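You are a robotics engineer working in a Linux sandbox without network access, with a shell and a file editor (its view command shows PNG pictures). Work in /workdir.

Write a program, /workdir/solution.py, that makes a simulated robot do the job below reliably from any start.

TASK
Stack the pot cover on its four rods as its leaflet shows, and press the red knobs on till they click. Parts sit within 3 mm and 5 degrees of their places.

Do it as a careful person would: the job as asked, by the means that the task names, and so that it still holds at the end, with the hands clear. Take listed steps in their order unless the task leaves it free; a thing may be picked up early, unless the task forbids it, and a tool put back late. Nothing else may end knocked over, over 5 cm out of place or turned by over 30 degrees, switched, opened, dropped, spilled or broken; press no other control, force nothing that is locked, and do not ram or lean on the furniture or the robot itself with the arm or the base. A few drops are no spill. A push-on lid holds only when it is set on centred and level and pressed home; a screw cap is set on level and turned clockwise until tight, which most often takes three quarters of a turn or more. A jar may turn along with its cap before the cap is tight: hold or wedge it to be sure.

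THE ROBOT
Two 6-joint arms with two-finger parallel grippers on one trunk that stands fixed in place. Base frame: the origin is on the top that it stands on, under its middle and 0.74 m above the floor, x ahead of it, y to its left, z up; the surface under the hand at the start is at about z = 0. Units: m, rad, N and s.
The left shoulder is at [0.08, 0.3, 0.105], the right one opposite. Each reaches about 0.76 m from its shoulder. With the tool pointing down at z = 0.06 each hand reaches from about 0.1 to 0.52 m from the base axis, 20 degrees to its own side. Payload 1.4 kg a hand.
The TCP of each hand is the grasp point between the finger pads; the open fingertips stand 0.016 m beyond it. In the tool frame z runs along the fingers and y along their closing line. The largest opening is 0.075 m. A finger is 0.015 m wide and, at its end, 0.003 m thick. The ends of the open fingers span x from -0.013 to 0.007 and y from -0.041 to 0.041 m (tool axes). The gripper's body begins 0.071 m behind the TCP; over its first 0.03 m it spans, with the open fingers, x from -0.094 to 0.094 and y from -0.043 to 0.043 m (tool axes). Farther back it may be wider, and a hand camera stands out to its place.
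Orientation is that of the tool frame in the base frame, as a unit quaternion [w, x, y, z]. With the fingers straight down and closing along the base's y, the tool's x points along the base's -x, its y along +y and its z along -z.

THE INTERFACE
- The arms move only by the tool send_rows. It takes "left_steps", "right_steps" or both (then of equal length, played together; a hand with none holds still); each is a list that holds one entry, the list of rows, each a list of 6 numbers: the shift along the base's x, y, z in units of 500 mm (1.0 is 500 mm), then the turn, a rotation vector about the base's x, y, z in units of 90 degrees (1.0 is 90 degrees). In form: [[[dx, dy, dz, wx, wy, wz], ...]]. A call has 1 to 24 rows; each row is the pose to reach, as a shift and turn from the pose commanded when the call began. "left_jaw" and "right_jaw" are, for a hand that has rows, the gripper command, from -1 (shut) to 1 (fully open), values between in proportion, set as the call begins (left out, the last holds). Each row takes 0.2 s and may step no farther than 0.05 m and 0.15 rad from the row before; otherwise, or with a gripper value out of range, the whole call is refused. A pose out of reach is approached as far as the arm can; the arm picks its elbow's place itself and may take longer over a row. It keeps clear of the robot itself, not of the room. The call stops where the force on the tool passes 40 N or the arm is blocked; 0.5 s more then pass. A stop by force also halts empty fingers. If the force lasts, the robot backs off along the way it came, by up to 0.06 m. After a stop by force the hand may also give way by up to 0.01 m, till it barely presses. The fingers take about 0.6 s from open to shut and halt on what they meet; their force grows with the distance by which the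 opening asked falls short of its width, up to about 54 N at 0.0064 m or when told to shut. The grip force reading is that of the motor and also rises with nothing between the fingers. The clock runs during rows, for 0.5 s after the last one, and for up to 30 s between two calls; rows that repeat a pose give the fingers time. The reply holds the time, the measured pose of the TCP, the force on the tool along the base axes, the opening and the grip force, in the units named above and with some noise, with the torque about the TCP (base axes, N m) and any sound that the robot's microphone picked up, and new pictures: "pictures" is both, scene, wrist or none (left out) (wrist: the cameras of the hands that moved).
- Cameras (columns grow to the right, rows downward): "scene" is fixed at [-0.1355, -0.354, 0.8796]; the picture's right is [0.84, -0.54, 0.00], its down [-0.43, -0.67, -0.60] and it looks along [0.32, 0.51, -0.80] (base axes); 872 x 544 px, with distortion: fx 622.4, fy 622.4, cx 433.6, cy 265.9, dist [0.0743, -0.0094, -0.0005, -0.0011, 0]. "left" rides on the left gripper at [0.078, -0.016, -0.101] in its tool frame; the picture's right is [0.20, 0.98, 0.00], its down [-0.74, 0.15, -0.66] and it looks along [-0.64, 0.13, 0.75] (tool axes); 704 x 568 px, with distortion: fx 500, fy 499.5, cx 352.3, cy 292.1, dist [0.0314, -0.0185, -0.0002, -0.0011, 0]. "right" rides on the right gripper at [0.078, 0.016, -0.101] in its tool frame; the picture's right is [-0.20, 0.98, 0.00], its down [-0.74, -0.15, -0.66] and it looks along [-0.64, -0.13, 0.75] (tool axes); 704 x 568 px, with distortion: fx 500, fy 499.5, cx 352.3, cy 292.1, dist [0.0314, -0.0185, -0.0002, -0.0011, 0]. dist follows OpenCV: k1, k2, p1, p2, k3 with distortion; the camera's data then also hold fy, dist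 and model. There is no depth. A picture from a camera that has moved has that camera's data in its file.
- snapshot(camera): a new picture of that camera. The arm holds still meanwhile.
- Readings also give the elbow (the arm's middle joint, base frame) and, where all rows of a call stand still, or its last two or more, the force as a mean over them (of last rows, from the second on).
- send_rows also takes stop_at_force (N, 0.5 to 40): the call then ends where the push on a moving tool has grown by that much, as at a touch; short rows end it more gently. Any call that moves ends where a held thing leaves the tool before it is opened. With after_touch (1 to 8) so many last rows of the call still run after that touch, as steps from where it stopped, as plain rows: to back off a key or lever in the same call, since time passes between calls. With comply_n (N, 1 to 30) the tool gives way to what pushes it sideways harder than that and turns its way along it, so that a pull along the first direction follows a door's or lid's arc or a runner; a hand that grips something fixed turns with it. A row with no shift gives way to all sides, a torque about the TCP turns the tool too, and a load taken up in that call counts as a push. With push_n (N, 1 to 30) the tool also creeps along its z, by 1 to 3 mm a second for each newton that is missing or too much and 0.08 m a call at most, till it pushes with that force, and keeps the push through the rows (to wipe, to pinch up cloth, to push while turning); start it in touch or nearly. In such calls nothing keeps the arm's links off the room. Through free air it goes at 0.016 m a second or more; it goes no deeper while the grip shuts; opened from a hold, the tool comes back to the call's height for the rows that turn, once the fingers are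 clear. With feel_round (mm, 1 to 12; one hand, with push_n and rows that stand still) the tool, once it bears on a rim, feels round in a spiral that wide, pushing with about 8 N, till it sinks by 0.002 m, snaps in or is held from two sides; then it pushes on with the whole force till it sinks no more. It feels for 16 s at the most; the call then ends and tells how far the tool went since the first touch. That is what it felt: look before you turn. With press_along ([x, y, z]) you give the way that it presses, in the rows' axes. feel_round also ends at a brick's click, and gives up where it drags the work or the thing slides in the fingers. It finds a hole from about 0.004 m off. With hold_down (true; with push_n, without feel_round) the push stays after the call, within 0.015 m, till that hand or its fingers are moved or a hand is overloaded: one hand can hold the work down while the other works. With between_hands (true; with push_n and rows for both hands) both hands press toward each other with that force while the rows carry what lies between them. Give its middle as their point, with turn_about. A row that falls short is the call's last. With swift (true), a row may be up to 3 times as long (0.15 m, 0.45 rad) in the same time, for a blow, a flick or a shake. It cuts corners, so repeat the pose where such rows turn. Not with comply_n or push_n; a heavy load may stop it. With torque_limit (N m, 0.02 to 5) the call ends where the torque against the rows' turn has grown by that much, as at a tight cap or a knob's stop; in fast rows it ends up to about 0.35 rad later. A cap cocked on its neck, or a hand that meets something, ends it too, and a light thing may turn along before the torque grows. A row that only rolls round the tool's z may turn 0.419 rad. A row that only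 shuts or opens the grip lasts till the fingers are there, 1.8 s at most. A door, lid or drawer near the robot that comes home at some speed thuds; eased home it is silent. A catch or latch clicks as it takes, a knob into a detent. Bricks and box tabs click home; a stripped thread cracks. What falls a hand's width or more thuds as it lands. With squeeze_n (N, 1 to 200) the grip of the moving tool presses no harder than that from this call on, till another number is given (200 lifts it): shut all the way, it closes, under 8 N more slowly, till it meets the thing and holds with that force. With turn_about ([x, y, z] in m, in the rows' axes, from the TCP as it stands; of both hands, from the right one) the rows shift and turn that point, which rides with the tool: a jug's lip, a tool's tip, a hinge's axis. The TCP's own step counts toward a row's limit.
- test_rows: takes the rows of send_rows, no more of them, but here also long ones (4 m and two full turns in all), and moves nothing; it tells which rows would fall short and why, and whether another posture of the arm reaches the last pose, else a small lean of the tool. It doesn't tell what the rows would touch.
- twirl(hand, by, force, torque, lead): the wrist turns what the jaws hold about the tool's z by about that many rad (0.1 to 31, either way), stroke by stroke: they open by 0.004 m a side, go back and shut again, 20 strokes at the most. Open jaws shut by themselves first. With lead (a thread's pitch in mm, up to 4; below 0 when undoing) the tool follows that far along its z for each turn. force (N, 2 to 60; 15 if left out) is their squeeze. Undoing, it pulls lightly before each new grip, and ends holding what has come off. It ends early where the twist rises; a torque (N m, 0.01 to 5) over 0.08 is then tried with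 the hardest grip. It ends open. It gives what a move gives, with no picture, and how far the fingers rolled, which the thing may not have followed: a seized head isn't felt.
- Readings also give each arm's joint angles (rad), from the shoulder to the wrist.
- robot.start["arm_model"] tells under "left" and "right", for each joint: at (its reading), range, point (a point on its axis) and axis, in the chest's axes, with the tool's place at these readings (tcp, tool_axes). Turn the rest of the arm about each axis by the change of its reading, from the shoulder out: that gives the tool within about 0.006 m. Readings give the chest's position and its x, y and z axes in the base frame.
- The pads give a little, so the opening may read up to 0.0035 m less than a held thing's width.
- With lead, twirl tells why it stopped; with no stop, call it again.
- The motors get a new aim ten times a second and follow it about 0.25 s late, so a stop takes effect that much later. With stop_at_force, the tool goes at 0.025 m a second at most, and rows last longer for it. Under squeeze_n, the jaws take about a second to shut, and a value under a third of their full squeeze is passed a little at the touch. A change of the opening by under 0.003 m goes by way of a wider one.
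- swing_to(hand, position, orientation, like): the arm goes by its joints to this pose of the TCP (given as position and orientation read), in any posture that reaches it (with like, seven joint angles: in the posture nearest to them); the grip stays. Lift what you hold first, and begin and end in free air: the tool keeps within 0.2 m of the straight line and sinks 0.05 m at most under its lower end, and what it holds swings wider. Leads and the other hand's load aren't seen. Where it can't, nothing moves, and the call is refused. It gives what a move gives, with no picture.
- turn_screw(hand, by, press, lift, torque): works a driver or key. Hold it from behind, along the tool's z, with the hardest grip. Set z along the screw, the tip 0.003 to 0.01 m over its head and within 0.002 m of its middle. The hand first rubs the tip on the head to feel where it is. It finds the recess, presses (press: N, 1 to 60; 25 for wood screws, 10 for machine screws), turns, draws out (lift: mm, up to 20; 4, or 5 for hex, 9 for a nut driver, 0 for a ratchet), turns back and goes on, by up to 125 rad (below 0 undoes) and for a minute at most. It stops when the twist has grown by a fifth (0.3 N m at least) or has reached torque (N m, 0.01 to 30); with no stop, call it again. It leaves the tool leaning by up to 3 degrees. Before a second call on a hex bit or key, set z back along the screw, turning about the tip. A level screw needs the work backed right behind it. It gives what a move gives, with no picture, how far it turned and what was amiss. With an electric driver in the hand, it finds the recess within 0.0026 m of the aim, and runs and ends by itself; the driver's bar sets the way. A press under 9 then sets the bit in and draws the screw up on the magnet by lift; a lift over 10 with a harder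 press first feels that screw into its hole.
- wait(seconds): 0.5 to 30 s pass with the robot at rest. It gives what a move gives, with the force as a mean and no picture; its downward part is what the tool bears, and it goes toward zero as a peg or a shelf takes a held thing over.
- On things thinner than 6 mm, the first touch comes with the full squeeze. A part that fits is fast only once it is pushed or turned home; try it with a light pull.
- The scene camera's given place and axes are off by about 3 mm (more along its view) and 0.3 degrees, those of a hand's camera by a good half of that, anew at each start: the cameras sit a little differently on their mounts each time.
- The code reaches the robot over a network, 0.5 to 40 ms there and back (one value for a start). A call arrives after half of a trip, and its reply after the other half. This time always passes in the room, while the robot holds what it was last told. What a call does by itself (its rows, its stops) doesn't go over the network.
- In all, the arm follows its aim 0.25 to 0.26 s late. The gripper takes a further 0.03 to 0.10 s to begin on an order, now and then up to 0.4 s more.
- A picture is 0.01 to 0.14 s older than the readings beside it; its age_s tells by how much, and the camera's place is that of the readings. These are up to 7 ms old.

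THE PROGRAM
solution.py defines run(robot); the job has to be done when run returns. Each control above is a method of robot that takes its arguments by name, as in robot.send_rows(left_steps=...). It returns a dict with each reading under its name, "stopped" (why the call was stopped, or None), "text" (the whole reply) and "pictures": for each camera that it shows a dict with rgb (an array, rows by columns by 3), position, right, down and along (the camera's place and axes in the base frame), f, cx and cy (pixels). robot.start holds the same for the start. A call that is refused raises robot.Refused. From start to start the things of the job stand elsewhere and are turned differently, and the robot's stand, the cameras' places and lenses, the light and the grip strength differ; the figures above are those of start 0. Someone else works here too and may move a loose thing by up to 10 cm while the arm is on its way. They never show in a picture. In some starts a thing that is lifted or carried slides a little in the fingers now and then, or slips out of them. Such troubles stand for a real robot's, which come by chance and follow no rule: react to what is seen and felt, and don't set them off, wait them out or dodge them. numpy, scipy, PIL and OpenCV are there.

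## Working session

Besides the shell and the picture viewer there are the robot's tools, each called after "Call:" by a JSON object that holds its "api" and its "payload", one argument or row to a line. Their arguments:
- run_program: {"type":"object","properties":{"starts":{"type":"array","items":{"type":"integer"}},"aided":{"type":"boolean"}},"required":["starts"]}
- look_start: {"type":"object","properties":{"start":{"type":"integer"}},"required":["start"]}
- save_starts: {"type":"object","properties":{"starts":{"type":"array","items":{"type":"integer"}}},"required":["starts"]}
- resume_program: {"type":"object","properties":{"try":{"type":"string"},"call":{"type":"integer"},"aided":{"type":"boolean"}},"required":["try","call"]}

Start 0 reads:
time_s: 0.0
left_position: [0.3978, 0.2979, 0.134]
left_orientation: [-0.001, -0.001, 1.0, -0.002]
left_force: [-0.6, -0.1, -0.7]
left_torque: [0.01, -0.01, -0.01]
left_gripper_width: 0.075
left_finger_force: 0.0
left_joint angles: [0.005, 0.436, 0.0, 1.257, 1.45, 1.567, 0.005]
left_elbow: [0.1922, 0.2989, 0.344]
right_position: [0.3975, -0.2982, 0.1317]
right_orientation: [-0.001, 0.001, 1.0, 0.001]
right_force: [-0.4, 0.1, 0.4]
right_torque: [0.04, 0.02, 0.01]
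right_gripper_width: 0.075
right_finger_force: 0.0
right_joint angles: [0.003, 0.435, 0.0, 1.267, 1.443, 1.569, 0.007]
right_elbow: [0.1911, -0.2989, 0.3439]
chest position: [-0.0001, -0.0002, 0.1049]
chest axes: [[1.0, 0.0, 0.0], [0.0, 1.0, 0.0], [0.0, 0.0, 1.0]]
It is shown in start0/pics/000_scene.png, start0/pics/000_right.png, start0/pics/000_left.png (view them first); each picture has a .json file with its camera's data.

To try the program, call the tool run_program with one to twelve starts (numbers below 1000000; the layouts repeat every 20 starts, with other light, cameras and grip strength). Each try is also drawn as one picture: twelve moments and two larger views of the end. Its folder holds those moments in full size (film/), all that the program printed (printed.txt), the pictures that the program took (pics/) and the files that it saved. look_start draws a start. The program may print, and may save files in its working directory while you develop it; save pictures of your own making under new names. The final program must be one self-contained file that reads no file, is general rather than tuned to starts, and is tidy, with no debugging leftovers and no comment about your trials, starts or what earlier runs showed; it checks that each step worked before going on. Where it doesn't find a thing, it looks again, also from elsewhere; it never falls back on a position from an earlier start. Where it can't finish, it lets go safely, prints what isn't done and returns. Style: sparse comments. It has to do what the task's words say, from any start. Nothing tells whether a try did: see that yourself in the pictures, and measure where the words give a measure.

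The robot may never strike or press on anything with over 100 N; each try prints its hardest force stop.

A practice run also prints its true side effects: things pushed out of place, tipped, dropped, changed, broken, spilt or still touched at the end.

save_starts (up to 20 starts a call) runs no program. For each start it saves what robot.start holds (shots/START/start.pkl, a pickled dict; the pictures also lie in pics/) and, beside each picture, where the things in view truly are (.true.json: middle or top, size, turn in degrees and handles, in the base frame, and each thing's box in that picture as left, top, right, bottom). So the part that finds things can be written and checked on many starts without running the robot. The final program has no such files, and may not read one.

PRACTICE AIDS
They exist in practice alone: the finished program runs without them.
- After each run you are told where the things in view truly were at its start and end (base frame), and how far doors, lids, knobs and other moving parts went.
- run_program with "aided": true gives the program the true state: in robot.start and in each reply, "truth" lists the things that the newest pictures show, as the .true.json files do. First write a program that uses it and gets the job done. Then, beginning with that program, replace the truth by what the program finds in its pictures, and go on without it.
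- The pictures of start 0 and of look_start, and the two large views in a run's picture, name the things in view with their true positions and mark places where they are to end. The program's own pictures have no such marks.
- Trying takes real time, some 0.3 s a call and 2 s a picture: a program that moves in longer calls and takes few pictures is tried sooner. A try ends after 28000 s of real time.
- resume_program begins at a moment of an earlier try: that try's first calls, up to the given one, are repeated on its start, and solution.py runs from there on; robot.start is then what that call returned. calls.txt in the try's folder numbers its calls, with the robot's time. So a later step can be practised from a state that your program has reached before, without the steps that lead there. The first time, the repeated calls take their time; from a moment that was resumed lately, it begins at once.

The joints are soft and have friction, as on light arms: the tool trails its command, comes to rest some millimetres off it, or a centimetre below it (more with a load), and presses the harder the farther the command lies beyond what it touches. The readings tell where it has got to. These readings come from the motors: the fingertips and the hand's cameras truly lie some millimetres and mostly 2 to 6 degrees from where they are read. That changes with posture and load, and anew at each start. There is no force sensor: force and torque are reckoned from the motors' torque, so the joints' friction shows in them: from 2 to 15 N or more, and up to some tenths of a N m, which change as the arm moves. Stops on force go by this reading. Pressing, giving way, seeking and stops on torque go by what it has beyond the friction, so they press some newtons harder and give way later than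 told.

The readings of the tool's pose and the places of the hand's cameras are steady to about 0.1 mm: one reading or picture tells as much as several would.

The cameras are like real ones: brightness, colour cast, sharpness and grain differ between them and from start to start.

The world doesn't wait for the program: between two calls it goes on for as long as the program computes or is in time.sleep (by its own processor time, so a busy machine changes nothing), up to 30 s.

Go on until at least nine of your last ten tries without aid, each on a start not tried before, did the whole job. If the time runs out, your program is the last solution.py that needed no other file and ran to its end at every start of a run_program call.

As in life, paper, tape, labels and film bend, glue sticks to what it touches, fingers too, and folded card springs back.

```bash
cd /workdir; ls -laR . | head -50; cat start0/pics/*.json; nproc; free -g
```

```text
.:
total 16
drwxr-xr-x  4 agent agent 4096 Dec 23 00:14 .
drwxr-xr-x 22 root  root  4096 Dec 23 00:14 ..
drwxr-xr-x  2 agent agent 4096 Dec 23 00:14 pics
drwxr-xr-x  3 agent agent 4096 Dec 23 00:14 start0

./pics:
total 8
drwxr-xr-x 2 agent agent 4096 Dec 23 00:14 .
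drwxr-xr-x 4 agent agent 4096 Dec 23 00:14 ..

./start0:
total 12
drwxr-xr-x 3 agent agent 4096 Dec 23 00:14 .
drwxr-xr-x 4 agent agent 4096 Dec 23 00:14 ..
drwxr-xr-x 2 agent agent 4096 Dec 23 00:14 pics

./start0/pics:
total 1540
drwxr-xr-x 2 agent agent   4096 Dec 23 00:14 .
drwxr-xr-x 3 agent agent   4096 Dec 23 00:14 ..
-rw-r--r-- 1 agent agent    276 Jan  1  1970 000_left.json
-rw-r--r-- 1 agent agent 446996 Jan  1  1970 000_left.png
-rw-r--r-- 1 agent agent    278 Jan  1  1970 000_right.json
-rw-r--r-- 1 agent agent 462828 Jan  1  1970 000_right.png
-rw-r--r-- 1 agent agent    279 Jan  1  1970 000_scene.json
-rw-r--r-- 1 agent agent 641914 Jan  1  1970 000_scene.png
{"position": [0.3205, 0.282, 0.2342], "right": [-0.204, 0.979, -0.0022], "down": [0.7389, 0.1555, 0.6556], "along": [0.6422, 0.1322, -0.7551], "f": 500.0, "cx": 352.3, "cy": 292.1, "fy": 499.5, "dist": [0.0314, -0.0185, -0.0002, -0.0011, 0], "model": "radial", "age_s": 0.035}{"position": [0.3194, -0.2819, 0.2332], "right": [0.205, 0.9787, 0.0016], "down": [0.7395, -0.156, 0.6548], "along": [0.6411, -0.1331, -0.7559], "f": 500.0, "cx": 352.3, "cy": 292.1, "fy": 499.5, "dist": [0.0314, -0.0185, -0.0002, -0.0011, 0], "model": "radial", "age_s": 0.031}{"position": [-0.1355, -0.354, 0.8796], "right": [0.8433, -0.5375, 0.0], "down": [-0.4288, -0.6728, -0.6029], "along": [0.3241, 0.5084, -0.7978], "f": 622.4, "cx": 433.6, "cy": 265.9, "fy": 622.4, "dist": [0.0743, -0.0094, -0.0005, -0.0011, 0], "model": "radial", "age_s": 0.029}2
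               total        used        free      shared  buff/cache   available
Mem:               3           0           3           0           0           3
Swap:              0           0           0
```

View /workdir/start0/pics/000_scene.png

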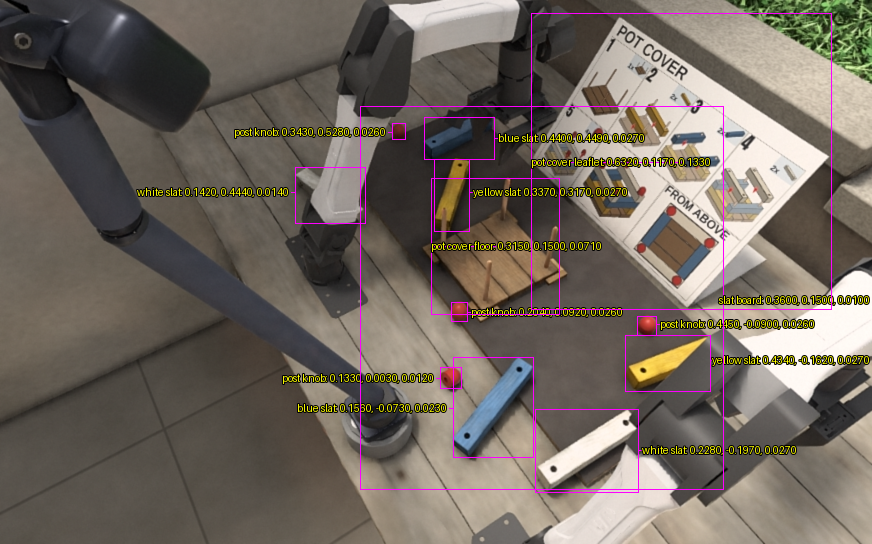

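View /workdir/start0/pics/000_right.png

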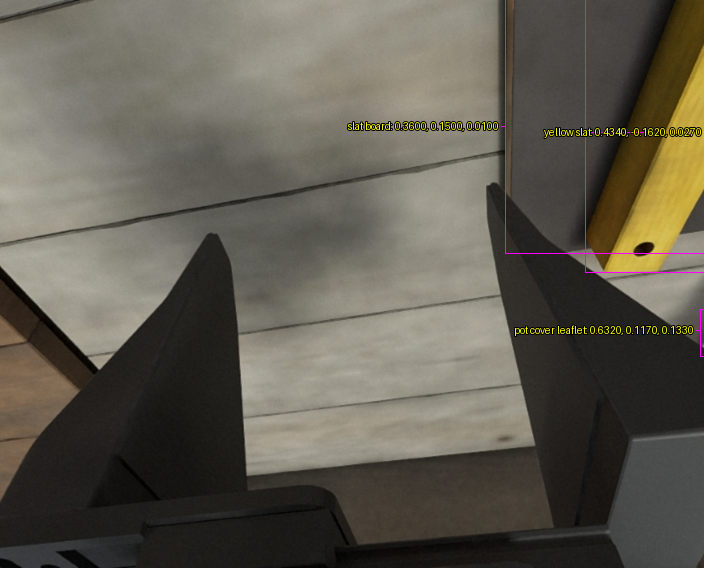

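View /workdir/start0/pics/000_left.png

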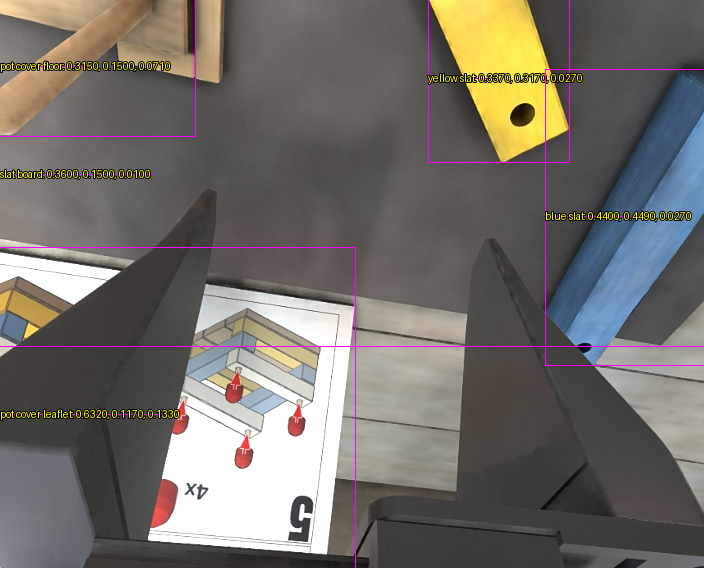

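Call:
{"api": "save_starts", "payload": {
  "starts": [0,1,2,3,4,5,6,7,8,9,10,11,12,13,14,15,16,17,18,19]
}}

```text
shots/0: start.pkl, pics/000_scene.true.json, pics/000_right.true.json, pics/000_left.true.json
shots/1: start.pkl, pics/000_scene.true.json, pics/000_right.true.json, pics/000_left.true.json
shots/2: start.pkl, pics/000_scene.true.json, pics/000_right.true.json, pics/000_left.true.json
shots/3: start.pkl, pics/000_scene.true.json, pics/000_right.true.json, pics/000_left.true.json
shots/4: start.pkl, pics/000_scene.true.json, pics/000_right.true.json, pics/000_left.true.json
shots/5: start.pkl, pics/000_scene.true.json, pics/000_right.true.json, pics/000_left.true.json
shots/6: start.pkl, pics/000_scene.true.json, pics/000_right.true.json, pics/000_left.true.json
shots/7: start.pkl, pics/000_scene.true.json, pics/000_right.true.json, pics/000_left.true.json
shots/8: start.pkl, pics/000_scene.true.json, pics/000_right.true.json, pics/000_left.true.json
shots/9: start.pkl, pics/000_scene.true.json, pics/000_right.true.json, pics/000_left.true.json
shots/10: start.pkl, pics/000_scene.true.json, pics/000_right.true.json, pics/000_left.true.json
shots/11: start.pkl, pics/000_scene.true.json, pics/000_right.true.json, pics/000_left.true.json
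shots/12: start.pkl, pics/000_scene.true.json, pics/000_right.true.json, pics/000_left.true.json
shots/13: start.pkl, pics/000_scene.true.json, pics/000_right.true.json, pics/000_left.true.json
shots/14: start.pkl, pics/000_scene.true.json, pics/000_right.true.json, pics/000_left.true.json
shots/15: start.pkl, pics/000_scene.true.json, pics/000_right.true.json, pics/000_left.true.json
shots/16: start.pkl, pics/000_scene.true.json, pics/000_right.true.json, pics/000_left.true.json
shots/17: start.pkl, pics/000_scene.true.json, pics/000_right.true.json, pics/000_left.true.json
shots/18: start.pkl, pics/000_scene.true.json, pics/000_right.true.json, pics/000_left.true.json
shots/19: start.pkl, pics/000_scene.true.json, pics/000_right.true.json, pics/000_left.true.json
```

```bash
cd /workdir; ls -R shots/0; cat shots/0/pics/000_scene.true.json; echo; python3 -c "
import pickle
d=pickle.load(open('shots/0/start.pkl','rb'))
for k,v in d.items():
    if k=='pictures':
        for c,p in v.items(): print(c,{a:(b if a!='rgb' else b.shape) for a,b in p.items()})
    else: print(k,v)
"; python3 -V; pip list 2>/dev/null; which gcc g++ cc
```

```text
shots/0:
pics
start.pkl

shots/0/pics:
000_left.json
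000_left.png
000_left.true.json
000_right.json
000_right.png
000_right.true.json
000_scene.json
000_scene.png
000_scene.true.json
{"time_s": 0.0, "things": [{"name": "yellow slat", "centre": [0.337, 0.317, 0.027], "size": [0.16, 0.028, 0.03], "yaw": -137.0, "tilt": 0, "foot_top_z": [0.012, 0.042], "box": [434, 159, 469, 231]}, {"name": "yellow slat", "centre": [0.434, -0.162, 0.027], "size": [0.16, 0.028, 0.03], "yaw": -10.0, "tilt": 0, "foot_top_z": [0.012, 0.042], "box": [625, 335, 710, 391]}, {"name": "blue slat", "centre": [0.44, 0.449, 0.027], "size": [0.16, 0.028, 0.03], "yaw": -175.0, "tilt": 0, "foot_top_z": [0.012, 0.042], "box": [424, 117, 494, 159]}, {"name": "blue slat", "centre": [0.156, -0.073, 0.023], "size": [0.16, 0.028, 0.03], "yaw": -162.0, "tilt": 6, "foot_top_z": [0.0, 0.046], "box": [453, 357, 533, 457]}, {"name": "white slat", "centre": [0.142, 0.444, 0.014], "size": [0.16, 0.028, 0.03], "yaw": -75.0, "tilt": 90, "foot_top_z": [0.0, 0.028], "box": [295, 167, 365, 223]}, {"name": "white slat", "centre": [0.228, -0.197, 0.027], "size": [0.16, 0.028, 0.03], "yaw": 179.0, "tilt": 0, "foot_top_z": [0.012, 0.042], "box": [535, 409, 638, 492]}, {"name": "post knob", "centre": [0.343, 0.528, 0.026], "size": [0.026, 0.026, 0.027], "yaw": 127.0, "tilt": 0, "foot_top_z": [0.012, 0.039], "box": [392, 123, 405, 139]}, {"name": "post knob", "centre": [0.204, 0.092, 0.026], "size": [0.026, 0.026, 0.027], "yaw": 9.0, "tilt": 0, "foot_top_z": [0.012, 0.039], "box": [451, 302, 467, 321]}, {"name": "post knob", "centre": [0.133, 0.003, 0.012], "size": [0.026, 0.026, 0.027], "yaw": 141.0, "tilt": 105, "foot_top_z": [-0.007, 0.031], "box": [440, 367, 461, 388]}, {"name": "post knob", "centre": [0.445, -0.09, 0.026], "size": [0.026, 0.026, 0.027], "yaw": -92.0, "tilt":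 0, "foot_top_z": [0.012, 0.039], "box": [637, 316, 656, 335]}, {"name": "slat board", "centre": [0.36, 0.15, 0.01], "size": [0.76, 0.32, 0.02], "yaw": -90.0, "tilt": 0, "foot_top_z": [0.0, 0.02], "box": [360, 106, 723, 489]}, {"name": "pot cover floor", "centre": [0.315, 0.15, 0.071], "size": [0.16, 0.16, 0.119], "yaw": -90.0, "tilt": 0, "foot_top_z": [0.012, 0.131], "box": [431, 178, 559, 314]}, {"name": "pot cover leaflet", "centre": [0.632, 0.117, 0.133], "size": [0.42, 0.193, 0.265], "yaw": -90.0, "tilt": 0, "foot_top_z": [0.0, 0.265], "box": [531, 13, 831, 309]}]}
stopped None
text time_s: 0.0
left_position: [0.3978, 0.2979, 0.134]
left_orientation: [-0.001, -0.001, 1.0, -0.002]
left_force: [-0.6, -0.1, -0.7]
left_torque: [0.01, -0.01, -0.01]
left_gripper_width: 0.075
left_finger_force: 0.0
left_joint angles: [0.005, 0.436, 0.0, 1.257, 1.45, 1.567, 0.005]
left_elbow: [0.1922, 0.2989, 0.344]
right_position: [0.3975, -0.2982, 0.1317]
right_orientation: [-0.001, 0.001, 1.0, 0.001]
right_force: [-0.4, 0.1, 0.4]
right_torque: [0.04, 0.02, 0.01]
right_gripper_width: 0.075
right_finger_force: 0.0
right_joint angles: [0.003, 0.435, 0.0, 1.267, 1.443, 1.569, 0.007]
right_elbow: [0.1911, -0.2989, 0.3439]
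chest position: [-0.0001, -0.0002, 0.1049]
chest axes: [[1.0, 0.0, 0.0], [0.0, 1.0, 0.0], [0.0, 0.0, 1.0]]
time_s 0.0
left_position [0.3978, 0.2979, 0.134]
left_orientation [-0.001, -0.001, 1.0, -0.002]
left_force [-0.6, -0.1, -0.7]
left_torque [0.01, -0.01, -0.01]
left_gripper_width 0.075
left_finger_force 0.0
left_joint angles [0.005, 0.436, 0.0, 1.257, 1.45, 1.567, 0.005]
left_elbow [0.1922, 0.2989, 0.344]
right_position [0.3975, -0.2982, 0.1317]
right_orientation [-0.001, 0.001, 1.0, 0.001]
right_force [-0.4, 0.1, 0.4]
right_torque [0.04, 0.02, 0.01]
right_gripper_width 0.075
right_finger_force 0.0
right_joint angles [0.003, 0.435, 0.0, 1.267, 1.443, 1.569, 0.007]
right_elbow [0.1911, -0.2989, 0.3439]
chest position [-0.0001, -0.0002, 0.1049]
chest axes [[1.0, 0.0, 0.0], [0.0, 1.0, 0.0], [0.0, 0.0, 1.0]]
scene {'position': array([-0.1355, -0.354 ,  0.8796]), 'right': array([ 0.8433, -0.5375,  0.    ]), 'down': array([-0.4288, -0.6728, -0.6029]), 'along': array([ 0.3241,  0.5084, -0.7978]), 'f': 622.4, 'cx': 433.6, 'cy': 265.9, 'fy': 622.4, 'dist': array([ 0.0743, -0.0094, -0.0005, -0.0011,  0.    ]), 'model': 'radial', 'age_s': 0.029, 'rgb': (544, 872, 3)}
right {'position': array([ 0.3194, -0.2819,  0.2332]), 'right': array([0.205 , 0.9787, 0.0016]), 'down': array([ 0.7395, -0.156 ,  0.6548]), 'along': array([ 0.6411, -0.1331, -0.7559]), 'f': 500.0, 'cx': 352.3, 'cy': 292.1, 'fy': 499.5, 'dist': array([ 0.0314, -0.0185, -0.0002, -0.0011,  0.    ]), 'model': 'radial', 'age_s': 0.031, 'rgb': (568, 704, 3)}
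left {'position': array([0.3205, 0.282 , 0.2342]), 'right': array([-0.204 ,  0.979 , -0.0022]), 'down': array([0.7389, 0.1555, 0.6556]), 'along': array([ 0.6422,  0.1322, -0.7551]), 'f': 500.0, 'cx': 352.3, 'cy': 292.1, 'fy': 499.5, 'dist': array([ 0.0314, -0.0185, -0.0002, -0.0011,  0.    ]), 'model': 'radial', 'age_s': 0.035, 'rgb': (568, 704, 3)}
arm_model {'left': {'at': [0.00471, 0.43633, 0.0, 1.25646, 1.44985, 1.56783, 0.00559], 'range': [[-2.58309, 3.01942], [-1.53589, 2.05949], [0.0, 0.0], [0.03491, 3.05433], [-1.53589, 1.53589], [0.03491, 3.10669], [-2.05949, 2.05949]], 'point': [[0.06, 0.3, -0.0409], [0.08, 0.2999, 0.0], [0.08, 0.2999, 0.0], [0.1916, 0.2994, 0.2393], [0.4421, 0.2982, 0.269], [0.4815, 0.298, 0.195], [0.442, 0.2981, 0.1597]], 'axis': [[0.0, 0.0, -1.0], [0.0047, 1.0, 0.0], [0.0, 0.0, 0.0], [0.0047, 1.0, 0.0], [0.0047, 1.0, 0.0], [1.0, -0.0047, -0.001], [0.001, 0.0029, 1.0]], 'slides': [False, False, False, False, False, False, False], 'tcp': [0.3978, 0.2977, 0.0288], 'tool_axes': [[-1.0, -0.0009, 0.001], [-0.0009, 1.0, -0.0029], [-0.001, -0.0029, -1.0]]}, 'right': {'at': [0.00401, 0.43476, 0.0, 1.26676, 1.44269, 1.56923, 0.00646], 'range': [[-2.58309, 3.01942], [-1.53589, 2.05949], [0.0, 0.0], [0.03491, 3.05433], [-1.53589, 1.53589], [0.03491, 3.10669], [-2.05949, 2.05949]], 'point': [[0.06, -0.3, -0.0409], [0.08, -0.2999, 0.0], [0.08, -0.2999, 0.0], [0.1912, -0.2994, 0.2395], [0.4419, -0.2984, 0.267], [0.4812, -0.2983, 0.1929], [0.4416, -0.2984, 0.1577]], 'axis': [[0.0, 0.0, 1.0], [-0.004, 1.0, 0.0], [0.0, 0.0, 0.0], [-0.004, 1.0, 0.0], [-0.004, 1.0, 0.0], [-1.0, -0.004, 0.0025], [-0.0026, 0.0015, -1.0]], 'slides': [False, False, False, False, False, False, False], 'tcp': [0.3973, -0.2981, 0.0269], 'tool_axes': [[-1.0, 0.0024, 0.0026], [0.0024, 1.0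, 0.0015], [-0.0026, 0.0015, -1.0]]}}
Python 3.13.15which: no gcc in (/usr/local/sbin:/usr/local/bin:/usr/sbin:/usr/bin:/sbin:/bin)
which: no g++ in (/usr/local/sbin:/usr/local/bin:/usr/sbin:/usr/bin:/sbin:/bin)
which: no cc in (/usr/local/sbin:/usr/local/bin:/usr/sbin:/usr/bin:/sbin:/bin)
```

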